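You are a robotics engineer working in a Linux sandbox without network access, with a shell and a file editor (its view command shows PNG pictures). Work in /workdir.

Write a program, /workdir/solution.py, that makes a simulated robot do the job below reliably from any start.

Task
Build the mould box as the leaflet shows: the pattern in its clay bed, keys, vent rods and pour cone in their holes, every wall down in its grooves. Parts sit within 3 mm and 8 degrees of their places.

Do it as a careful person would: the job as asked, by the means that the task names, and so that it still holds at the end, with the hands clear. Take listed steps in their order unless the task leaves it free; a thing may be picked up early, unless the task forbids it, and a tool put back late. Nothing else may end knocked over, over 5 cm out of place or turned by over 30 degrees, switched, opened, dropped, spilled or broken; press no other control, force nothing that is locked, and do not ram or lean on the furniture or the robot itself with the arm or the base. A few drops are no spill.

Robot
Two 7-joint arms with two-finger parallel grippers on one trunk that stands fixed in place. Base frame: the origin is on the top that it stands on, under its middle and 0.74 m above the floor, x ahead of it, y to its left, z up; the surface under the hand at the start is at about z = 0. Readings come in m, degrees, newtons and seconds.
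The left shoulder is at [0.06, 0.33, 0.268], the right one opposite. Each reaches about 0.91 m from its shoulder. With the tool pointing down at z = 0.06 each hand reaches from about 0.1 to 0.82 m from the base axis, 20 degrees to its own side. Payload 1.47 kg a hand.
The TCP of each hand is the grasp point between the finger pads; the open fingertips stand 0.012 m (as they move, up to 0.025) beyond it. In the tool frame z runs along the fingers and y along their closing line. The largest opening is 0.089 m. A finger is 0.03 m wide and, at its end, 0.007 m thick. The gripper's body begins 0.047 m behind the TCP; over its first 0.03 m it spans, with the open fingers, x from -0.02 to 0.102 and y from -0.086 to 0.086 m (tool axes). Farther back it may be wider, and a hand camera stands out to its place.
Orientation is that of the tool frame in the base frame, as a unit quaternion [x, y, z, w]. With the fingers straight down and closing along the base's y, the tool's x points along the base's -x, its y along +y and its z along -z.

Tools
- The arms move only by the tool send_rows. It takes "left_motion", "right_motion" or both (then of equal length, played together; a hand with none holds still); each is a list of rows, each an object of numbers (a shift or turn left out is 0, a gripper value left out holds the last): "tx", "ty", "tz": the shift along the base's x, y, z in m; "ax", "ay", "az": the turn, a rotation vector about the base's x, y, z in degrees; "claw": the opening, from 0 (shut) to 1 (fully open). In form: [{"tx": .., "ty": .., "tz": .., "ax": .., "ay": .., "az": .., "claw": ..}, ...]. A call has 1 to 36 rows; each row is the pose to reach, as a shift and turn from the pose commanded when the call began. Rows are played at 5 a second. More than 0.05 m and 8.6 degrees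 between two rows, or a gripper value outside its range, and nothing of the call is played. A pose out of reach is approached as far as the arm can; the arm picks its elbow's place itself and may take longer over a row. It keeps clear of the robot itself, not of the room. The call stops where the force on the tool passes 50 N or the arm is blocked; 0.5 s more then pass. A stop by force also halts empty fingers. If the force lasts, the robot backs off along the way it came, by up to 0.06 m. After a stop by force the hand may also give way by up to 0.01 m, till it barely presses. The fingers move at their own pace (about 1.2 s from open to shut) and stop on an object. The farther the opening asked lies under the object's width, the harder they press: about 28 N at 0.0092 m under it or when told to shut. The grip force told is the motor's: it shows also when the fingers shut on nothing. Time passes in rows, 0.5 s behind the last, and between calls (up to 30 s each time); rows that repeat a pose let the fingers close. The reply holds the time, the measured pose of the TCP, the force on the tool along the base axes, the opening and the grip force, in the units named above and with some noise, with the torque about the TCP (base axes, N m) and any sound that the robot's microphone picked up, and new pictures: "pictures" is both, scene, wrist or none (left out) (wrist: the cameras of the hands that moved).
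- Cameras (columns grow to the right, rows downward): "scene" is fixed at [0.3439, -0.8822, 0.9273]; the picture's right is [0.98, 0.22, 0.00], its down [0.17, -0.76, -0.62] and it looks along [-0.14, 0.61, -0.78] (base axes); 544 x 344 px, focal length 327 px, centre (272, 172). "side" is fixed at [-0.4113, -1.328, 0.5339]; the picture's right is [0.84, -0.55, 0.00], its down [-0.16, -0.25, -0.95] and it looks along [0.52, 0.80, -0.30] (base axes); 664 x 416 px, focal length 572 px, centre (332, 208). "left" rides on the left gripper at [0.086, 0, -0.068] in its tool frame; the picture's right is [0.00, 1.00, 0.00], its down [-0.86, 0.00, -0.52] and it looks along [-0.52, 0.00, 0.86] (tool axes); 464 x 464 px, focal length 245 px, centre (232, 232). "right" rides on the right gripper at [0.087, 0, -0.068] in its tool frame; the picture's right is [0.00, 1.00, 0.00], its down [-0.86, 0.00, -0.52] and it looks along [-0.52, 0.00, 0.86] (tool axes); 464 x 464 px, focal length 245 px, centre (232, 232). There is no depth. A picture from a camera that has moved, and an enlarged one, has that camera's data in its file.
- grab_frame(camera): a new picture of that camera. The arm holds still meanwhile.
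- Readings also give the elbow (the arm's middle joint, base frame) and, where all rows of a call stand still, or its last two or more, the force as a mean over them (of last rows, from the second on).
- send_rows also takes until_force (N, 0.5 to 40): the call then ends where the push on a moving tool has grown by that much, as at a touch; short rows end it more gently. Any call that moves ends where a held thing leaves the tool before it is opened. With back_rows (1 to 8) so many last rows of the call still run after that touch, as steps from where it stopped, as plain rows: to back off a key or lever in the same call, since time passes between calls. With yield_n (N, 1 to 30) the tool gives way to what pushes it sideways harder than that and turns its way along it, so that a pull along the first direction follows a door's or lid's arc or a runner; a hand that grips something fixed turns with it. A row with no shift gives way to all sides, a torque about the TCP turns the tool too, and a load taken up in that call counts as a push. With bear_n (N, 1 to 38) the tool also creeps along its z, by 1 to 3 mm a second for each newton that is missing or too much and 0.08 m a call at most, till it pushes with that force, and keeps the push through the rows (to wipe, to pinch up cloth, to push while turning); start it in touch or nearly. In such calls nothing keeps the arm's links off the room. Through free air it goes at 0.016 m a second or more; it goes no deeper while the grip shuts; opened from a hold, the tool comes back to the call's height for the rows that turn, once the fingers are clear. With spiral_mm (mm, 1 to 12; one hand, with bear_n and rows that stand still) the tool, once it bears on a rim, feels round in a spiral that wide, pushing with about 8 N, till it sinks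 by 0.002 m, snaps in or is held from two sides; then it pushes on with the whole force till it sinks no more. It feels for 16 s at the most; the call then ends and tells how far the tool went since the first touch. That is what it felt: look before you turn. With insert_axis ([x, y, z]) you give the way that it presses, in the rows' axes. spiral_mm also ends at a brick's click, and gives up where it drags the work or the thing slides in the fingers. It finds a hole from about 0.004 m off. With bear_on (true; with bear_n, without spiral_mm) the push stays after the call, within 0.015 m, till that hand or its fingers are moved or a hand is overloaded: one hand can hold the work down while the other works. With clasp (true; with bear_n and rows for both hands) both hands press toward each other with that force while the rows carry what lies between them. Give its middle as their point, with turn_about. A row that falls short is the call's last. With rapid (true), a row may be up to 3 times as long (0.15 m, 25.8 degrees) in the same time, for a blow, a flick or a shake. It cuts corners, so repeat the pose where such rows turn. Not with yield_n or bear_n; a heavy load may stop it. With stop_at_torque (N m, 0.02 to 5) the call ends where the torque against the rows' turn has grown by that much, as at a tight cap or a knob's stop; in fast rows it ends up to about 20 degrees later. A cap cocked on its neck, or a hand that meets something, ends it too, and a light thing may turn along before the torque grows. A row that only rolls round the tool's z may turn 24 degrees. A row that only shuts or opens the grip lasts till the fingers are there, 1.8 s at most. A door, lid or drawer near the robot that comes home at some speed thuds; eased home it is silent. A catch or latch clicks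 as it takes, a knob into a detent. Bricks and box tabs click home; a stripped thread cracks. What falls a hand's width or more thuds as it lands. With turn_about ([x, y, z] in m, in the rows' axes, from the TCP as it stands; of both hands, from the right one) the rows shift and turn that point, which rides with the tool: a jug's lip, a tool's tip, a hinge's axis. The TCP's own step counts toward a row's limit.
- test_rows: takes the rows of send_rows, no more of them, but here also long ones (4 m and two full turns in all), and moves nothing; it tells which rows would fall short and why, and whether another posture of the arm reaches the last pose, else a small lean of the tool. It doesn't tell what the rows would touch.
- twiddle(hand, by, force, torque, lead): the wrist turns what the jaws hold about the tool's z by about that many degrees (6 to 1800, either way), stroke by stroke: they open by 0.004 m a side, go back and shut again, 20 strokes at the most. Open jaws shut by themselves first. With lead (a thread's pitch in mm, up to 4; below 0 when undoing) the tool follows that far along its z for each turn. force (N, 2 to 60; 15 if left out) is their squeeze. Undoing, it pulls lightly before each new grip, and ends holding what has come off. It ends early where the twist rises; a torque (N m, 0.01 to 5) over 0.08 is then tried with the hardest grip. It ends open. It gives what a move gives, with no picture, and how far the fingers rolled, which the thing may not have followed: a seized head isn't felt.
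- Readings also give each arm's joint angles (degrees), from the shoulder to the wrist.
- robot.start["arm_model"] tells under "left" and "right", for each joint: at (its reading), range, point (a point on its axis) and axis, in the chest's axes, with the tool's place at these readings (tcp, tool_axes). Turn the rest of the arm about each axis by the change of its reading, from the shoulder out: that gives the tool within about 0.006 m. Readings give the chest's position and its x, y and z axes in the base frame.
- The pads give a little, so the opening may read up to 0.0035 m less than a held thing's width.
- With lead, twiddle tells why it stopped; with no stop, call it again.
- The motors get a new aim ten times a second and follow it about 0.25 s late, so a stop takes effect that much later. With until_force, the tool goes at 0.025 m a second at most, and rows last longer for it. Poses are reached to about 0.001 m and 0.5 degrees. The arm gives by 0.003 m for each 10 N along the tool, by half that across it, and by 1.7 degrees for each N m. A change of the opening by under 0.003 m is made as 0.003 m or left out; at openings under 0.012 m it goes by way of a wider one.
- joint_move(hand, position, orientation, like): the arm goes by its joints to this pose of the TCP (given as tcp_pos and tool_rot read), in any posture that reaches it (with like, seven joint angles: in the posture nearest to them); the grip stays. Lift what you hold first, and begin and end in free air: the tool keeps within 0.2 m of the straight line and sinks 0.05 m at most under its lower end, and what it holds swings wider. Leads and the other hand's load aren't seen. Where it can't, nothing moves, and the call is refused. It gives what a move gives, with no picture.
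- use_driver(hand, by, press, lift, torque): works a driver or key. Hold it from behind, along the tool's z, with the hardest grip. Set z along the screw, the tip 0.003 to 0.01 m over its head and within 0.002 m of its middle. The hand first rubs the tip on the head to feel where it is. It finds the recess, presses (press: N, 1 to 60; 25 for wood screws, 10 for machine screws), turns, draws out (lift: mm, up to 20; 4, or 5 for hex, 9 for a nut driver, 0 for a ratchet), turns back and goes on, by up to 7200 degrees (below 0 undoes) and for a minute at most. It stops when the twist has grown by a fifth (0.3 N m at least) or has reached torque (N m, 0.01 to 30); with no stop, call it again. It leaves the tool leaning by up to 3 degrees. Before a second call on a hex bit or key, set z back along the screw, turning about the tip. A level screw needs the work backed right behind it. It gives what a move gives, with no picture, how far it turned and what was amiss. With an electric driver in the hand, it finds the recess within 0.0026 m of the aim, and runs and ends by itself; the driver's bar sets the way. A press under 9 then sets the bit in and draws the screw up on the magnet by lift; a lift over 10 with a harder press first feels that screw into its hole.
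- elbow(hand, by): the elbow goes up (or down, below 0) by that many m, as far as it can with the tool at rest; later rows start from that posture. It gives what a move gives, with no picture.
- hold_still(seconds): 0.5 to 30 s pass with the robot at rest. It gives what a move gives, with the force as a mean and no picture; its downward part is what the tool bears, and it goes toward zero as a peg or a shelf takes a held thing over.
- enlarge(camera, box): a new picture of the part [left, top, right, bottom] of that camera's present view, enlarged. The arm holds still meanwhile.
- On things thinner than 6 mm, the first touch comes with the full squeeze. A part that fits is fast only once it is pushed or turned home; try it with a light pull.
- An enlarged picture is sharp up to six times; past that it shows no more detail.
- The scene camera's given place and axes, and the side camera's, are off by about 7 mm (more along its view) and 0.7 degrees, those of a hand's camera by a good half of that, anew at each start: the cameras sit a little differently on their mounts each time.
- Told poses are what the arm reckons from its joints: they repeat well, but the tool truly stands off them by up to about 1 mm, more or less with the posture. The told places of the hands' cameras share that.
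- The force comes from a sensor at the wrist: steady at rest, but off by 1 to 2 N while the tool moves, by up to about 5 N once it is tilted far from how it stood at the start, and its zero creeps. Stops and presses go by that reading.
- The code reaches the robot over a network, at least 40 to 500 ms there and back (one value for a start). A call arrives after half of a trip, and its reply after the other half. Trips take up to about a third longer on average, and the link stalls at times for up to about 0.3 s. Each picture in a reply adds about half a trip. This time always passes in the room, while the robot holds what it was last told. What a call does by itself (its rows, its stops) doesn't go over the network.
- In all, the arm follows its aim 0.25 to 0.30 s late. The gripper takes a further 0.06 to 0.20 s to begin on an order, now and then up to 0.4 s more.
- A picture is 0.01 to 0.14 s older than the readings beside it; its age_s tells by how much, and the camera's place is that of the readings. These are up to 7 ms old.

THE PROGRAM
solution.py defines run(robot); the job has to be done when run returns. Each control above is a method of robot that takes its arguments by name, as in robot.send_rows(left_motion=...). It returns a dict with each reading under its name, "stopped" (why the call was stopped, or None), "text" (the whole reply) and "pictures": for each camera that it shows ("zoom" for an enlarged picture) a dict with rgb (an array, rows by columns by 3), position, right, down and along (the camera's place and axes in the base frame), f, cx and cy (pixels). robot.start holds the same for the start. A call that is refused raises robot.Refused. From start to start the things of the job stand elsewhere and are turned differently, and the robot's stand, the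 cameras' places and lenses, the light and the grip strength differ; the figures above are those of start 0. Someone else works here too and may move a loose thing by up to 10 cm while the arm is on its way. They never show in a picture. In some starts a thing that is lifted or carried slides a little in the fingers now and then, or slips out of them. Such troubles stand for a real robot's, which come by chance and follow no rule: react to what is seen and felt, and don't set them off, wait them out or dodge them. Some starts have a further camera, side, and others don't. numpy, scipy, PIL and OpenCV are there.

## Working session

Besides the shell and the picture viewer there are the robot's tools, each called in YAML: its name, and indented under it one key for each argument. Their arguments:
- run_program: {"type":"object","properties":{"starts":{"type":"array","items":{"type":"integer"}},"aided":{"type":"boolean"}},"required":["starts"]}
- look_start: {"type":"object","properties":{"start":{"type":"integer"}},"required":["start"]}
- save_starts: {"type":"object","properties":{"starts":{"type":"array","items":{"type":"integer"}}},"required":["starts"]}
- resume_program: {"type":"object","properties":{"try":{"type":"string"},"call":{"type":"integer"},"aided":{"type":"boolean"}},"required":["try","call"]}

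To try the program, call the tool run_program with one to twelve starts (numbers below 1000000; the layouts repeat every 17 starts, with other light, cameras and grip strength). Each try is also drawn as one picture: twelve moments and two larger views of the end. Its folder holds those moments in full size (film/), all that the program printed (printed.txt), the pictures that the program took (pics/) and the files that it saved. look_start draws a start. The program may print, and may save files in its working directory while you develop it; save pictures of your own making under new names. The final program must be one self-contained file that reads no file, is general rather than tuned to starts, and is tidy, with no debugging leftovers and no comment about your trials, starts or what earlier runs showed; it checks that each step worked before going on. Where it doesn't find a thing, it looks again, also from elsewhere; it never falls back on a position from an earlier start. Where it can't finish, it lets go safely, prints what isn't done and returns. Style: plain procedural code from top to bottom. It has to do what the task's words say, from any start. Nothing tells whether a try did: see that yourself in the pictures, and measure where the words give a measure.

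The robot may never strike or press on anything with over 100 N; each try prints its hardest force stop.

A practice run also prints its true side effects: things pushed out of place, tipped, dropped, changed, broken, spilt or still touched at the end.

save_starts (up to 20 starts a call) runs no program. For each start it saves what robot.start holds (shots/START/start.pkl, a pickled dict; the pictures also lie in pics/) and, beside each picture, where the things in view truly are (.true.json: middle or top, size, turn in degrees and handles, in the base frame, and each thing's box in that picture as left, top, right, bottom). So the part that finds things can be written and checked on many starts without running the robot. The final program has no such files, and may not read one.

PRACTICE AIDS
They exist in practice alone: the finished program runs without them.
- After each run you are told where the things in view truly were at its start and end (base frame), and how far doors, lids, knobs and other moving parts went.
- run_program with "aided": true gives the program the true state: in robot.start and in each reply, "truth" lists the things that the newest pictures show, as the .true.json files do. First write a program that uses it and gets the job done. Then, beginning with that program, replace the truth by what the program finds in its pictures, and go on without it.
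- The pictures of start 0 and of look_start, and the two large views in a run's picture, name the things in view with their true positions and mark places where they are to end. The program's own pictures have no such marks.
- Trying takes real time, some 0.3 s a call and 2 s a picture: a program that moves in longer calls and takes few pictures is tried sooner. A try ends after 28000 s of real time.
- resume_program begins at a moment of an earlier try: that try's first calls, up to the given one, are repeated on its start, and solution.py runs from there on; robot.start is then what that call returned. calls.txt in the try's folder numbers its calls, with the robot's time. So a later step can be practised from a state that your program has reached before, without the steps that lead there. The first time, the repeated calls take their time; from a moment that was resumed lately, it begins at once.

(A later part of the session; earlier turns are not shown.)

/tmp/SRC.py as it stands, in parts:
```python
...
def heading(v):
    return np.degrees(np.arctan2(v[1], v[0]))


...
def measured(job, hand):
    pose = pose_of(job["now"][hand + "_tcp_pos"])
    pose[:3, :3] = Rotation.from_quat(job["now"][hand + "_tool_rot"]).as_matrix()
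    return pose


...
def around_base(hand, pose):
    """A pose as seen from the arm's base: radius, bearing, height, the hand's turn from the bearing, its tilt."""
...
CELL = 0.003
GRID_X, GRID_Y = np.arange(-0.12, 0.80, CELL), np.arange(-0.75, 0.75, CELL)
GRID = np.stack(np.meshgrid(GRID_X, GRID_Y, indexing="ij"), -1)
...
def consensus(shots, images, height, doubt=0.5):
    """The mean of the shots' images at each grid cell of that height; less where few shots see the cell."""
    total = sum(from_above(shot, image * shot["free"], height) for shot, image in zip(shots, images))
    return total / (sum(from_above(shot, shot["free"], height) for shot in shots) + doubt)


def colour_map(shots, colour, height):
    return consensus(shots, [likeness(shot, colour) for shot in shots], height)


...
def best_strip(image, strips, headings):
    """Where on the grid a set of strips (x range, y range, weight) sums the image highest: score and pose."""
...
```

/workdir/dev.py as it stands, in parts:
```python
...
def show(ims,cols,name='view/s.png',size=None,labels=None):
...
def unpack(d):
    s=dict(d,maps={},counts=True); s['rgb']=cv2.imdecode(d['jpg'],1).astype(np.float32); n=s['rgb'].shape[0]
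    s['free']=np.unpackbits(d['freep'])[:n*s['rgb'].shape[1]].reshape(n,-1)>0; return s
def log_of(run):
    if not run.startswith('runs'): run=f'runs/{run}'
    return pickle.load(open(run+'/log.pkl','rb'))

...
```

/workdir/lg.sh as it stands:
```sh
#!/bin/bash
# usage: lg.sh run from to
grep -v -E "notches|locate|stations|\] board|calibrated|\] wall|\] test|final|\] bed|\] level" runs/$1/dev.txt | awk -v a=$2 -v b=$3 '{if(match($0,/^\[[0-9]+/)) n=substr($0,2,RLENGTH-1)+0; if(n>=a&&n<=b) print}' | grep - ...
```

run_program:
  starts: [70,71,72,73,74,75,76,77]
  aided: true

```text
start 70: the program ran to its end; ended at 664 s after 404 calls; force stops 1, the hardest at 68 N; side effects: none; picture: runs/023_start70/film.png
truly, at the start (base frame, m): moulding board middle [0.228, -0.142, 0.026], turned -3.0 degrees; small bottle pattern middle [0.341, -0.458, 0.028], turned -166.0 degrees; mould key middle [0.297, -0.586, 0.015], turned -93.0 degrees; mould key middle [0.257, -0.31, 0.015], turned 176.0 degrees; mould key middle [0.43, -0.187, 0.015], turned -180.0 degrees; mould key middle [0.346, -0.318, 0.015], turned 71.0 degrees; vent rod middle [0.212, -0.387, 0.036], turned -78.0 degrees; vent rod middle [0.222, -0.431, 0.036], turned -78.0 degrees; pour cone middle [0.038, -0.436, 0.029], turned -87.0 degrees; corner post middle [0.087, 0.056, 0.044], turned -134.0 degrees; corner post middle [0.397, -0.134, 0.044], turned -98.0 degrees; corner post middle [0.407, 0.017, 0.044], turned -50.0 degrees; corner post middle [0.42, 0.244, 0.044], turned 5.0 degrees; short box wall middle [0.203, 0.142, 0.042], turned -111.0 degrees; short box wall middle [0.239, 0.128, 0.042], turned -111.0 degrees; long box wall middle [0.274, 0.115, 0.042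], turned -111.0 degrees
truly, at the end (base frame, m): moulding board middle [0.228, -0.142, 0.026], turned -3.0 degrees; small bottle pattern middle [0.341, -0.458, 0.028], turned -166.0 degrees; mould key middle [0.297, -0.586, 0.015], turned -93.0 degrees; mould key middle [0.257, -0.31, 0.015], turned 176.0 degrees; mould key middle [0.43, -0.187, 0.015], turned -180.0 degrees; mould key middle [0.346, -0.318, 0.015], turned 71.0 degrees; vent rod middle [0.46, 0.121, 0.003], turned -90.0 degrees; vent rod middle [0.309, -0.333, 0.003], turned -69.0 degrees; pour cone middle [0.038, -0.436, 0.029], turned -87.0 degrees; corner post middle [0.087, 0.056, 0.044], turned -134.0 degrees; corner post middle [0.397, -0.134, 0.044], turned -98.0 degrees; corner post middle [0.407, 0.017, 0.044], turned -50.0 degrees; corner post middle [0.42, 0.244, 0.044], turned 5.0 degrees; short box wall middle [0.203, 0.142, 0.042], turned -111.0 degrees; short box wall middle [0.239, 0.128, 0.042], turned -111.0 degrees; long box wall middle [0.274, 0.115, 0.042], turned -111.0 degrees
rod: dropped (dev); looking again
rod: the right arm fell short; looking again
survey: the right arm fell short; looking again
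survey: the right arm fell short; looking again
survey: the right arm fell short; looking again
survey: the right arm fell short; looking again
survey: the right arm was stopped (right hand): the force on the tool passed its limit at 68 N (the readings are from after the stop); the commanded pose is now the measured one; looking again
rod: dropped (dev); looking again
ABORTED (dev)
calls 404 t 664 cpu 80 {'trouble': 8, 'study rod': 2, 'down': 1}

start 71: the program ran to its end; ended at 797 s after 665 calls; force stops 0; side effects: none; picture: runs/023_start71/film.png
truly, at the start (base frame, m): moulding board middle [0.337, -0.175, 0.026], turned -88.0 degrees; small bottle pattern middle [0.433, -0.383, 0.028], turned -171.0 degrees; mould key middle [0.203, -0.293, 0.015], turned 95.0 degrees; mould key middle [0.484, -0.154, 0.015], turned -25.0 degrees; mould key middle [0.133, -0.4, 0.015], turned -53.0 degrees; mould key middle [0.431, -0.523, 0.015], turned -83.0 degrees; vent rod middle [0.346, -0.36, 0.036], turned -90.0 degrees; vent rod middle [0.346, -0.405, 0.036], turned -90.0 degrees; pour cone middle [0.512, -0.361, 0.029], turned 115.0 degrees; corner post middle [0.513, -0.104, 0.044], turned -58.0 degrees; corner post middle [0.127, -0.122, 0.044], turned 88.0 degrees; corner post middle [0.462, 0.227, 0.044], turned 175.0 degrees; corner post middle [0.52, -0.026, 0.044], turned 102.0 degrees; short box wall middle [0.205, 0.114, 0.042], turned -115.0 degrees; short box wall middle [0.24, 0.098, 0.042], turned -115.0 degrees; long box wall middle [0.274, 0.082, 0.042], turned -115.0 degrees
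truly, at the end (base frame, m): moulding board middle [0.378, -0.179, 0.026], turned -88.0 degrees; small bottle pattern middle [0.433, -0.383, 0.028], turned -171.0 degrees; mould key middle [0.203, -0.293, 0.015], turned 95.0 degrees; mould key middle [0.484, -0.154, 0.015], turned -25.0 degrees; mould key middle [0.133, -0.4, 0.015], turned -53.0 degrees; mould key middle [0.431, -0.523, 0.015], turned -83.0 degrees; vent rod middle [0.393, -0.104, 0.068], turned -43.0 degrees; vent rod middle [0.358, -0.105, 0.068], turned -43.0 degrees; pour cone middle [0.381, -0.253, 0.069], turned 121.0 degrees; corner post middle [0.513, -0.104, 0.044], turned -58.0 degrees; corner post middle [0.127, -0.122, 0.044], turned 88.0 degrees; corner post middle [0.462, 0.227, 0.044], turned 175.0 degrees; corner post middle [0.52, -0.026, 0.044], turned 102.0 degrees; short box wall middle [0.205, 0.114, 0.042], turned -115.0 degrees; short box wall middle [0.24, 0.098, 0.042], turned -115.0 degrees; long box wall middle [0.274, 0.082, 0.042], turned -115.0 degrees
rod: dropped (dev); looking again
rod: the right arm was stopped in row 1 (right hand): the held thing left the tool; the commanded pose is now the measured one; looking again
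cone: dropped (dev); looking again
cone: dropped (dev); looking again
Not in place: 1 x pattern, 4 x key, 4 x post, 2 x short wall, 2 x long wall
calls 665 t 797 cpu 111 {'trouble': 4, 'study rod': 1}

start 72: the program ran to its end; ended at 1403 s after 960 calls; force stops 0; side effects: none; picture: runs/023_start72/film.png
truly, at the start (base frame, m): moulding board middle [0.343, -0.118, 0.026], turned -105.0 degrees; small bottle pattern middle [0.479, -0.357, 0.028], turned 163.0 degrees; mould key middle [0.415, -0.462, 0.015], turned 35.0 degrees; mould key middle [0.5, -0.136, 0.015], turned 154.0 degrees; mould key middle [0.383, -0.421, 0.015], turned -37.0 degrees; mould key middle [0.184, -0.224, 0.015], turned 149.0 degrees; vent rod middle [0.346, -0.31, 0.036], turned -90.0 degrees; vent rod middle [0.346, -0.355, 0.036], turned -90.0 degrees; pour cone middle [0.27, -0.523, 0.029], turned -159.0 degrees; corner post middle [0.609, 0.275, 0.044], turned 16.0 degrees; corner post middle [0.424, 0.311, 0.044], turned -91.0 degrees; corner post middle [0.317, 0.094, 0.044], turned -174.0 degrees; corner post middle [0.488, 0.292, 0.044], turned -176.0 degrees; short box wall middle [0.276, 0.228, 0.042], turned -92.0 degrees; short box wall middle [0.314, 0.227, 0.042], turned -92.0 degrees; long box wall middle [0.352, 0.225, 0.042], turned -92.0 degrees
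truly, at the end (base frame, m): moulding board middle [0.343, -0.118, 0.026], turned -105.0 degrees; small bottle pattern middle [0.479, -0.357, 0.028], turned 163.0 degrees; mould key middle [0.415, -0.462, 0.015], turned 35.0 degrees; mould key middle [0.5, -0.136, 0.015], turned 154.0 degrees; mould key middle [0.383, -0.421, 0.015], turned -37.0 degrees; mould key middle [0.184, -0.224, 0.015], turned 149.0 degrees; vent rod middle [0.35, -0.092, 0.033], turned 169.0 degrees; vent rod middle [0.345, -0.042, 0.068], turned -45.0 degrees; pour cone middle [0.343, -0.399, 0.049], turned -136.0 degrees; corner post middle [0.609, 0.275, 0.044], turned 16.0 degrees; corner post middle [0.424, 0.311, 0.044], turned -91.0 degrees; corner post middle [0.317, 0.094, 0.044], turned -174.0 degrees; corner post middle [0.488, 0.292, 0.044], turned -176.0 degrees; short box wall middle [0.276, 0.228, 0.042], turned -92.0 degrees; short box wall middle [0.314, 0.227, 0.042], turned -92.0 degrees; long box wall middle [0.352, 0.225, 0.042], turned -92.0 degrees
rod: dropped (dev); looking again
rod: dropped (dev); looking again
rod: there is no way to grip the rod; looking again
rod: there is no way to grip the rod; looking again
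rod: there is no way to grip the rod; looking again
rod: there is no way to grip the rod; looking again
cone: dropped (dev); looking again
cone: dropped (dev); looking again
ABORTED (dev)
calls 960 t 1403 cpu 338 {'trouble': 8, 'study rod': 4}

start 73: the program ran to its end; ended at 1007 s after 711 calls; force stops 0; side effects: none; picture: runs/023_start73/film.png
truly, at the start (base frame, m): moulding board middle [0.334, 0.12, 0.026], turned 75.0 degrees; small bottle pattern middle [0.314, -0.17, 0.028], turned -156.0 degrees; mould key middle [0.488, -0.009, 0.015], turned -4.0 degrees; mould key middle [0.118, 0.032, 0.015], turned -136.0 degrees; mould key middle [0.385, -0.07, 0.015], turned -122.0 degrees; mould key middle [0.463, -0.071, 0.015], turned 50.0 degrees; vent rod middle [0.212, -0.123, 0.036], turned -126.0 degrees; vent rod middle [0.185, -0.159, 0.036], turned -126.0 degrees; pour cone middle [0.187, -0.314, 0.029], turned 88.0 degrees; corner post middle [0.589, 0.357, 0.044], turned -37.0 degrees; corner post middle [0.4, 0.395, 0.044], turned 21.0 degrees; corner post middle [0.471, 0.446, 0.044], turned 170.0 degrees; corner post middle [0.412, 0.328, 0.044], turned -95.0 degrees; short box wall middle [0.229, 0.381, 0.042], turned -73.0 degrees; short box wall middle [0.265, 0.392, 0.042], turned -73.0 degrees; long box wall middle [0.302, 0.404, 0.042], turned -73.0 degrees
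truly, at the end (base frame, m): moulding board middle [0.334, 0.12, 0.026], turned 75.0 degrees; small bottle pattern middle [0.314, -0.17, 0.028], turned -156.0 degrees; mould key middle [0.488, -0.009, 0.015], turned -4.0 degrees; mould key middle [0.118, 0.032, 0.015], turned -136.0 degrees; mould key middle [0.315, -0.031, 0.008], turned -26.0 degrees; mould key middle [0.463, -0.071, 0.015], turned 50.0 degrees; vent rod middle [0.297, 0.052, 0.068], turned 39.0 degrees; vent rod middle [0.332, 0.043, 0.068], turned -127.0 degrees; pour cone middle [0.353, 0.191, 0.069], turned -56.0 degrees; corner post middle [0.589, 0.357, 0.044], turned -37.0 degrees; corner post middle [0.4, 0.395, 0.044], turned 21.0 degrees; corner post middle [0.471, 0.446, 0.044], turned 170.0 degrees; corner post middle [0.412, 0.328, 0.044], turned -95.0 degrees; short box wall middle [0.229, 0.381, 0.042], turned -73.0 degrees; short box wall middle [0.265, 0.392, 0.042], turned -73.0 degrees; long box wall middle [0.302, 0.404, 0.042], turned -73.0 degrees
rod: dropped (dev); looking again
rod: dropped (dev); looking again
cone: dropped (dev); looking again
cone: dropped (dev); looking again
Not in place: 1 x pattern, 4 x key, 4 x post, 2 x short wall, 2 x long wall
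calls 711 t 1007 cpu 114 {'trouble': 4, 'study rod': 2, 'study cone': 1}

start 74: the program ran to its end; ended at 1374 s after 1005 calls; force stops 0; side effects: none; picture: runs/023_start74/film.png
truly, at the start (base frame, m): moulding board middle [0.333, -0.038, 0.026], turned -101.0 degrees; small bottle pattern middle [0.401, -0.303, 0.028], turned 160.0 degrees; mould key middle [0.551, -0.335, 0.015], turned 139.0 degrees; mould key middle [0.467, -0.471, 0.015], turned -49.0 degrees; mould key middle [0.319, -0.495, 0.015], turned -131.0 degrees; mould key middle [0.117, -0.416, 0.015], turned -68.0 degrees; vent rod middle [0.299, -0.244, 0.036], turned -99.0 degrees; vent rod middle [0.292, -0.288, 0.036], turned -99.0 degrees; pour cone middle [0.521, -0.08, 0.029], turned -157.0 degrees; corner post middle [0.413, 0.291, 0.044], turned -5.0 degrees; corner post middle [0.644, 0.278, 0.044], turned -49.0 degrees; corner post middle [0.418, 0.223, 0.044], turned -53.0 degrees; corner post middle [0.441, 0.168, 0.044], turned 62.0 degrees; short box wall middle [0.154, 0.22, 0.042], turned -72.0 degrees; short box wall middle [0.191, 0.231, 0.042], turned -72.0 degrees; long box wall middle [0.227, 0.243, 0.042], turned -72.0 degrees
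truly, at the end (base frame, m): moulding board middle [0.333, -0.038, 0.026], turned -101.0 degrees; small bottle pattern middle [0.401, -0.303, 0.028], turned 160.0 degrees; mould key middle [0.551, -0.335, 0.015], turned 139.0 degrees; mould key middle [0.467, -0.471, 0.015], turned -49.0 degrees; mould key middle [0.319, -0.495, 0.015], turned -131.0 degrees; mould key middle [0.117, -0.416, 0.015], turned -68.0 degrees; vent rod middle [0.426, -0.079, 0.003], turned 179.0 degrees; vent rod middle [0.293, -0.291, 0.036], turned -101.0 degrees; pour cone middle [0.552, -0.142, 0.011], turned -8.0 degrees; corner post middle [0.413, 0.291, 0.044], turned -5.0 degrees; corner post middle [0.644, 0.278, 0.044], turned -49.0 degrees; corner post middle [0.418, 0.223, 0.044], turned -53.0 degrees; corner post middle [0.441, 0.168, 0.044], turned 62.0 degrees; short box wall middle [0.154, 0.22, 0.042], turned -72.0 degrees; short box wall middle [0.191, 0.231, 0.042], turned -72.0 degrees; long box wall middle [0.227, 0.243, 0.042], turned -72.0 degrees
rod: dropped (dev); looking again
rod: dropped (dev); looking again
rod: the fingers missed the rod; looking again
cone: dropped (dev); looking again
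cone: dropped (dev); looking again
cone: the fingers met something beside the cone; looking again
ABORTED (dev)
calls 1005 t 1374 cpu 171 {'trouble': 6, 'study rod': 4, 'down': 3, 'study cone': 4}

start 75: the program ran to its end; ended at 1316 s after 1002 calls; force stops 0; side effects: none; picture: runs/023_start75/film.png
truly, at the start (base frame, m): moulding board middle [0.351, -0.134, 0.026], turned 169.0 degrees; small bottle pattern middle [0.382, -0.33, 0.028], turned -158.0 degrees; mould key middle [0.432, -0.427, 0.015], turned -106.0 degrees; mould key middle [0.478, -0.327, 0.015], turned -109.0 degrees; mould key middle [0.176, -0.268, 0.015], turned -140.0 degrees; vent rod middle [0.296, -0.31, 0.036], turned -90.0 degrees; vent rod middle [0.296, -0.355, 0.036], turned -90.0 degrees; pour cone middle [0.24, -0.523, 0.029], turned 30.0 degrees; corner post middle [0.526, 0.304, 0.044], turned 149.0 degrees; corner post middle [0.102, 0.068, 0.044], turned -75.0 degrees; corner post middle [0.398, 0.023, 0.044], turned -138.0 degrees; corner post middle [0.466, 0.125, 0.044], turned 35.0 degrees; short box wall middle [0.212, 0.147, 0.042], turned -89.0 degrees; short box wall middle [0.25, 0.148, 0.042], turned -89.0 degrees; long box wall middle [0.288, 0.149, 0.042], turned -89.0 degrees; long box wall middle [0.326, 0.15, 0.042], turned -89.0 degrees
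truly, at the end (base frame, m): moulding board middle [0.351, -0.134, 0.026], turned 169.0 degrees; small bottle pattern middle [0.382, -0.33, 0.028], turned -162.0 degrees; mould key middle [0.145, -0.194, 0.015], turned -45.0 degrees; mould key middle [0.432, -0.427, 0.015], turned -106.0 degrees; mould key middle [0.478, -0.327, 0.015], turned -109.0 degrees; mould key middle [0.176, -0.268, 0.015], turned -140.0 degrees; vent rod middle [0.377, -0.26, 0.003], turned 137.0 degrees; vent rod middle [0.42, -0.166, 0.068], turned 30.0 degrees; pour cone middle [0.341, -0.404, 0.011], turned 56.0 degrees; corner post middle [0.526, 0.304, 0.044], turned 149.0 degrees; corner post middle [0.102, 0.068, 0.044], turned -75.0 degrees; corner post middle [0.398, 0.023, 0.044], turned -138.0 degrees; corner post middle [0.466, 0.125, 0.044], turned 35.0 degrees; short box wall middle [0.212, 0.147, 0.042], turned -89.0 degrees; short box wall middle [0.25, 0.148, 0.042], turned -89.0 degrees; long box wall middle [0.288, 0.149, 0.042], turned -89.0 degrees
rod: dropped (dev); looking again
rod: dropped (dev); looking again
rod: there is no way to grip the rod; looking again
rod: the rod is not where it was; looking again
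rod: there is no way to grip the rod; looking again
rod: there is no way to grip the rod; looking again
cone: dropped (dev); looking again
cone: dropped (dev); looking again
ABORTED (dev)
calls 1002 t 1316 cpu 248 {'trouble': 8, 'study rod': 6}

start 76: the program ran to its end; ended at 965 s after 742 calls; force stops 0; side effects: none; picture: runs/023_start76/film.png
truly, at the start (base frame, m): moulding board middle [0.343, 0.072, 0.026], turned -79.0 degrees; small bottle pattern middle [0.497, -0.205, 0.028], turned -179.0 degrees; mould key middle [0.237, -0.21, 0.015], turned 81.0 degrees; mould key middle [0.215, -0.099, 0.015], turned 173.0 degrees; mould key middle [0.198, -0.192, 0.015], turned -127.0 degrees; vent rod middle [0.362, -0.154, 0.036], turned -92.0 degrees; vent rod middle [0.361, -0.199, 0.036], turned -92.0 degrees; pour cone middle [0.24, -0.413, 0.029], turned 57.0 degrees; corner post middle [0.389, 0.471, 0.044], turned 153.0 degrees; corner post middle [0.508, 0.083, 0.044], turned -98.0 degrees; corner post middle [0.659, 0.333, 0.044], turned 17.0 degrees; corner post middle [0.487, 0.264, 0.044], turned -89.0 degrees; short box wall middle [0.185, 0.312, 0.042], turned -67.0 degrees; short box wall middle [0.22, 0.327, 0.042], turned -67.0 degrees; long box wall middle [0.255, 0.342, 0.042], turned -67.0 degrees; long box wall middle [0.29, 0.357, 0.042], turned -67.0 degrees
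truly, at the end (base frame, m): moulding board middle [0.343, 0.072, 0.026], turned -79.0 degrees; small bottle pattern middle [0.497, -0.205, 0.028], turned -179.0 degrees; mould key middle [0.237, -0.21, 0.015], turned 81.0 degrees; mould key middle [0.109, -0.189, 0.015], turned -104.0 degrees; mould key middle [0.215, -0.099, 0.015], turned 173.0 degrees; mould key middle [0.198, -0.192, 0.015], turned -127.0 degrees; vent rod middle [0.347, 0.148, 0.068], turned 40.0 degrees; vent rod middle [0.312, 0.142, 0.068], turned -66.0 degrees; pour cone middle [0.358, -0.001, 0.069], turned -112.0 degrees; corner post middle [0.389, 0.471, 0.044], turned 153.0 degrees; corner post middle [0.508, 0.083, 0.044], turned -98.0 degrees; corner post middle [0.659, 0.333, 0.044], turned 17.0 degrees; corner post middle [0.487, 0.264, 0.044], turned -89.0 degrees; short box wall middle [0.185, 0.312, 0.042], turned -67.0 degrees; short box wall middle [0.22, 0.327, 0.042], turned -67.0 degrees; long box wall middle [0.255, 0.342, 0.042], turned -67.0 degrees
rod: dropped (dev); looking again
rod: dropped (dev); looking again
cone: dropped (dev); looking again
cone: dropped (dev); looking again
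Not in place: 1 x pattern, 4 x key, 4 x post, 2 x short wall, 2 x long wall
calls 742 t 964 cpu 122 {'trouble': 4, 'study rod': 2, 'study cone': 2, 'spiral cone': 1, 'doubt': 1}

start 77: the program ran to its end; ended at 1364 s after 1015 calls; force stops 0; side effects: none; picture: runs/023_start77/film.png
truly, at the start (base frame, m): moulding board middle [0.352, -0.061, 0.026], turned -87.0 degrees; small bottle pattern middle [0.457, -0.282, 0.028], turned -157.0 degrees; mould key middle [0.285, 0.128, 0.015], turned -44.0 degrees; mould key middle [0.229, -0.186, 0.015], turned -13.0 degrees; mould key middle [0.126, -0.209, 0.015], turned 140.0 degrees; mould key middle [0.172, -0.185, 0.015], turned -98.0 degrees; vent rod middle [0.328, -0.292, 0.036], turned -89.0 degrees; vent rod middle [0.329, -0.337, 0.036], turned -89.0 degrees; pour cone middle [0.383, -0.254, 0.029], turned -169.0 degrees; corner post middle [0.358, 0.12, 0.044], turned 145.0 degrees; corner post middle [0.496, 0.04, 0.044], turned -85.0 degrees; corner post middle [0.59, 0.254, 0.044], turned 44.0 degrees; corner post middle [0.609, 0.173, 0.044], turned 19.0 degrees; short box wall middle [0.317, 0.216, 0.042], turned -58.0 degrees; short box wall middle [0.349, 0.236, 0.042], turned -58.0 degrees; long box wall middle [0.381, 0.257, 0.042], turned -58.0 degrees
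truly, at the end (base frame, m): moulding board middle [0.352, -0.061, 0.026], turned -87.0 degrees; small bottle pattern middle [0.459, -0.282, 0.028], turned -163.0 degrees; mould key middle [0.285, 0.128, 0.015], turned -44.0 degrees; mould key middle [0.229, -0.186, 0.015], turned -13.0 degrees; mould key middle [0.126, -0.209, 0.015], turned 140.0 degrees; mould key middle [0.172, -0.185, 0.015], turned -98.0 degrees; vent rod middle [0.33, 0.013, 0.068], turned 169.0 degrees; vent rod middle [0.366, 0.015, 0.068], turned -133.0 degrees; pour cone middle [0.461, 0.12, 0.029], turned -144.0 degrees; corner post middle [0.358, 0.12, 0.044], turned 145.0 degrees; corner post middle [0.496, 0.04, 0.044], turned -85.0 degrees; corner post middle [0.59, 0.254, 0.044], turned 44.0 degrees; corner post middle [0.609, 0.173, 0.044], turned 19.0 degrees; short box wall middle [0.317, 0.216, 0.042], turned -58.0 degrees; short box wall middle [0.349, 0.236, 0.042], turned -58.0 degrees; long box wall middle [0.381, 0.257, 0.042], turned -58.0 degrees
rod: dropped (dev); looking again
rod: dropped (dev); looking again
cone: dropped (dev); looking again
ABORTED (dev)
calls 1015 t 1364 cpu 372 {'trouble': 3, 'study rod': 4, 'down': 11, 'study cone': 12}
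```

```bash
cd /workdir; ./lg.sh 023_start70 150 340 200 | grep -v "^   odd"; grep -c "swing refused" runs/023*/dev.txt; python3 - <<'EOF'
import os,sys; os.chdir('/workdir'); sys.path.insert(0,'.')
from dev import *
np.set_printoptions(linewidth=200,suppress=True,precision=3)
L=log_of('023_start70')
for l in L:
    if l['tag'] in('trouble','swing refused') : print(l['n'],l['tag'],around_base('right',measured(l,'right')),l['now']['right_joint angles'],l['now']['right_elbow'],l.get('place',''))
EOF
```

```text
[214 t336] survey 16 filled 0
[236 t389] study rod ['rod [0.236,-0.306,0.003] axis [0.41,0.91,0] true-est [-0.6,-0.4,0] tilt 90']
[238 t389] plan rod right cost 7.0 [0.2,16.54,0.03,49.53,-0] -> [0.63,45.97,0.03,-45.97,0] RELAY w 6+12
[242 t402] check [-0.1,-0.6,0] [0,-0,0.8] q 0.64 true-est [-0.1,0,-0] tilt 90
[245 t408] reached {'met': True,'height': 0.0004}
[246 t410] gripped 0.006 27.0 [0.1,-0.4,0.2] [0.1,0.1,-0.1]
[253 t420] held [-0,-0.8,0] [-0,0,0.2] q 0.61 true-est [0.4,0.8,-0.3] tilt 90
[255 t427] down {'rod',-0.0004}
[258 t435] trouble {'rod: the right arm fell short'}
[261 t438] trouble {'survey: the right arm fell short'}
[264 t442] trouble {'survey: the right arm fell short'}
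[267 t446] trouble {'survey: the right arm fell short'}
[270 t449] trouble {'survey: the right arm fell short'}
[274 t455] trouble {'survey: the right arm was stopped (right hand): the force on the tool passed its limit at 68 N (the readings are from after the stop)'}
runs/023_start70/dev.txt:0
runs/023_start71/dev.txt:0
runs/023_start72/dev.txt:0
runs/023_start73/dev.txt:0
runs/023_start74/dev.txt:0
runs/023_start75/dev.txt:0
runs/023_start76/dev.txt:0
runs/023_start77/dev.txt:0
117 trouble [  0.2    16.861   0.22   -7.659 -19.871] [1.5, -37.7, 11.0, 148.8, 6.7, 88.5, -1.5] [-0.0789, -0.324, 0.5308] 
258 trouble [  0.625  46.005   0.369 -46.12    0.114] [46.1, 46.8, -0.5, 24.1, 0.3, 108.9, 46.0] [0.233, -0.1501, 0.4301] 
261 trouble [  0.625  46.031   0.369 -46.146   0.115] [46.2, 47.1, -0.5, 23.6, 0.3, 109.2, 46.0] [0.234, -0.1499, 0.429] 
264 trouble [  0.623  45.956   0.37  -46.07    0.115] [46.0, 45.8, -0.2, 25.8, 0.1, 108.4, 46.0] [0.2309, -0.153, 0.435] 
267 trouble [  0.623  46.08    0.371 -46.195   0.115] [46.1, 46.5, -0.2, 24.1, 0.1, 109.2, 46.1] [0.2331, -0.1511, 0.431] 
270 trouble [  0.622  46.017   0.373 -46.131   0.115] [46.1, 46.7, -0.2, 23.4, 0.1, 109.7, 46.1] [0.2331, -0.151, 0.4311] 
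274 trouble [  0.583  24.327   0.397 -20.428  -0.115] [24.9, 28.9, -0.9, 49.5, 0.5, 101.7, 20.2] [0.2308, -0.252, 0.4992] 
```

```bash
cd /workdir && grep -E "locate|trouble|DROPP|!!|plan" runs/023_start71/dev.txt | cut -c1-170 | head -30; python3 - <<'EOF'
import os,sys; os.chdir('/workdir'); sys.path.insert(0,'.')
from dev import *
L=log_of('023_start71'); last=None
for l in L:
    b=[t for t in l['truth'] or [] if 'board' in t['name']]
    if b and (last is None or np.abs(np.array(b[0]['centre'])-last).max()>.0005): last=np.array(b[0]['centre']); print(l['n'],l['tag'],last)
EOF
```

```text
[66 t64] locate {'scores': [0.59, 0.53, 0.03, 0.04, 0.04, 0.04]}
[106 t136] plan rod right cost 0.4 [0.29, -5.91, 0.06, 5.91, 0.0] -> [0.34, 41.74, 0.09, 4.92, 0.0]  w 6+12 cpu 27
   !! 116 None ['heard: thud'] [0.3547, -0.3257, 0.2194]
   DROPPED rod 4 12 [ 0.355 -0.326  0.219]
[116 t150] trouble {'text': 'rod: dropped (dev)'}
[179 t210] locate {'scores': [1.0, 1.0, 0.03, 0.02]}
[237 t294] plan rod right cost 0.0 [0.3, 0.86, 0.06, -0.86, 0.0] -> [0.34, 41.77, 0.09, 4.9, 0.0]  w 6+12 cpu 53
   !! 247 stopped in row 1 (right hand): the held thing left the tool; the commanded pose is now the measured one [] [0.3603, -0.3258, 0.0972]
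[247 t308] trouble {'text': 'rod: the right arm was stopped in row 1 (right hand): the held thing left the tool; the commanded pose is now the measured one'}
[312 t367] locate {'scores': [0.25, 1.0, 0.04, 0.03]}
[352 t428] plan rod right cost 0.4 [0.3, 0.57, 0.06, -0.57, 0.0] -> [0.4, 34.13, 0.09, -2.05, 0.0]  w 6+12 cpu 72
[358 t433] plan rod right cost 0.0 [0.29, 0.66, 0.06, -0.66, 0.0] -> [0.4, 34.13, 0.09, -2.05, 0.0]  w 6+12 cpu 73
[377 t452] plan rod right cost 0.0 [0.3, -14.6, 0.06, -0.4, 0.0] -> [0.37, 37.12, 0.09, -5.09, 0.0]  w 6+12 cpu 73
[398 t475] plan cone right cost 0.1 [0.45, -3.91, 0.06, -26.09, -0.0] -> [0.33, 13.37, 0.1, 3.68, -0.0]  w 28+12 cpu 73
   !! 409 None ['heard: thud'] [0.4707, -0.3163, 0.2195]
   DROPPED cone 5 11 [ 0.471 -0.316  0.22 ]
[409 t489] trouble {'text': 'cone: dropped (dev)'}
[473 t552] locate {'scores': [0.97, 0.96, 0.05, 0.02]}
[513 t614] plan cone right cost 0.5 [0.41, 1.78, 0.06, 13.22, 0.0] -> [0.33, 13.38, 0.1, 3.67, -0.0]  w 28+12 cpu 91
   !! 524 None ['heard: thud'] [0.4707, -0.317, 0.2202]
   DROPPED cone 3 8 [ 0.471 -0.317  0.22 ]
[524 t630] trouble {'text': 'cone: dropped (dev)'}
[587 t689] locate {'scores': [0.98, 0.98, 0.03, 0.03]}
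[627 t752] plan cone right cost 0.5 [0.41, 1.86, 0.06, 13.14, 0.0] -> [0.33, 13.39, 0.1, 3.66, 0.0]  w 28+12 cpu 110
66 locate [ 0.337 -0.175  0.026]
312 locate [ 0.378 -0.179  0.026]
```

View /workdir/runs/023_start70/film.png

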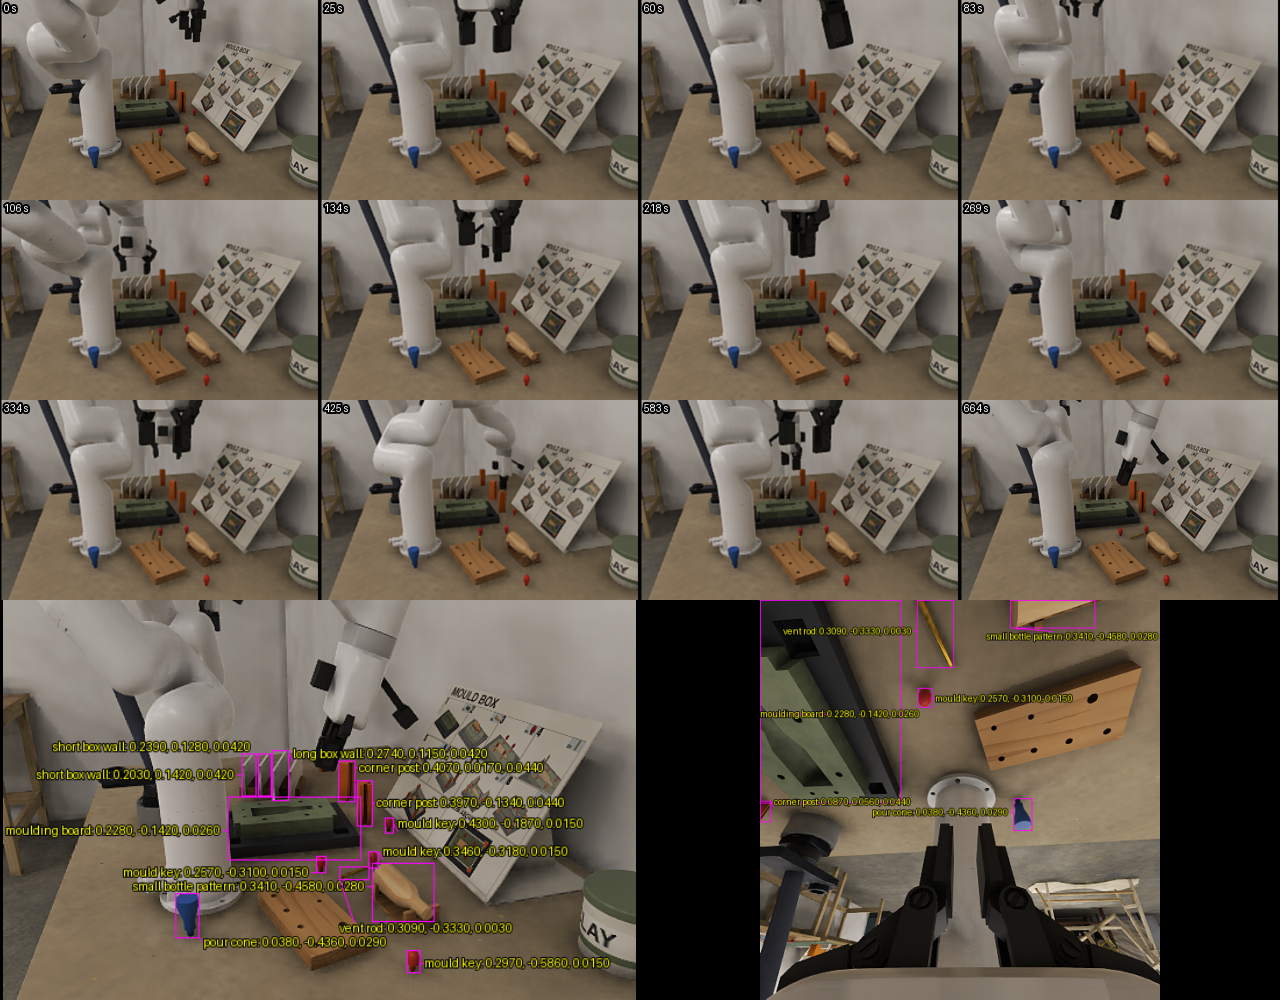

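```bash
cd /workdir && cat > t26.py <<'EOF'
from dev import *
import dev,os
seen={}
for run in sorted(glob.glob('runs/01[5789]*')+glob.glob('runs/02[23]*'),reverse=True):
    s=int(run.split('start')[1])%17
    if s in seen or not os.path.exists(run+'/log.pkl'): continue
    seen[s]=run
ims=[];lab=[]
for s,run in sorted(seen.items()):
    L=log_of(run); l=[l for l in L if l['tag']=='stations'][0]
    shots=[unpack(x) for x in l['shots']]
    foot_line = [((0, 0.012), (-0.21, 0.21), 0.7), ((0.012, 0.08), (-0.21, 0.21), 0.3), ((-0.012, 0), (-0.21, 0.21), -1)]
    white = (colour_map(shots, "white", 0.0) - 0.5) * (np.abs(GRID[..., 0] - 0.53) < 0.19)
    score, foot = best_strip(white, foot_line, np.arange(-24, 25, 2))
    gx=GRID_X.copy(); G=dev.GRID; dev.GRID_X=gx+.2
    rgb=np.dstack([consensus(shots,[x['rgb'][...,c] for x in shots],0,.01) for c in range(3)])*1.4
    dev.GRID_X=gx
    for x in (.7,.8,.9): rgb[int((x-.08)/CELL),::6]=(255,255,0)
    ims.append(rgb[110:300]); lab.append('%d foot %.2f %.2f %.0f'%(s,*foot[:2,3],heading(foot[:3,0])))
    T=l['truth']; print(s,lab[-1],'score %.2f'%score,'max x of things %.2f'%max(t['centre'][0] for t in T))
show(ims,3,size=500,labels=lab)
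EOF
python3 t26.py
```

```text
0 0 foot 0.53 -0.24 0 score 0.66 max x of things 0.46
1 1 foot 0.55 -0.12 -4 score 0.72 max x of things 0.57
2 2 foot 0.46 -0.27 0 score 0.69 max x of things 0.43
3 3 foot 0.56 -0.19 -2 score 0.68 max x of things 0.52
4 4 foot 0.56 -0.10 0 score 0.71 max x of things 0.61
5 5 foot 0.52 0.10 0 score 0.69 max x of things 0.59
6 6 foot 0.57 0.02 -2 score 0.66 max x of things 0.64
7 7 foot 0.52 -0.11 -2 score 0.69 max x of things 0.53
8 8 foot 0.56 0.07 -2 score 0.66 max x of things 0.66
9 9 foot 0.54 -0.08 -4 score 0.69 max x of things 0.61
10 10 foot 0.56 -0.22 2 score 0.66 max x of things 0.56
11 11 foot 0.56 0.03 2 score 0.72 max x of things 0.57
12 12 foot 0.57 -0.15 -2 score 0.69 max x of things 0.59
13 13 foot 0.46 -0.16 0 score 0.67 max x of things 0.52
14 14 foot 0.57 -0.02 0 score 0.69 max x of things 0.50
15 15 foot 0.57 -0.04 2 score 0.72 max x of things 0.52
16 16 foot 0.55 -0.10 0 score 0.71 max x of things 0.52
```

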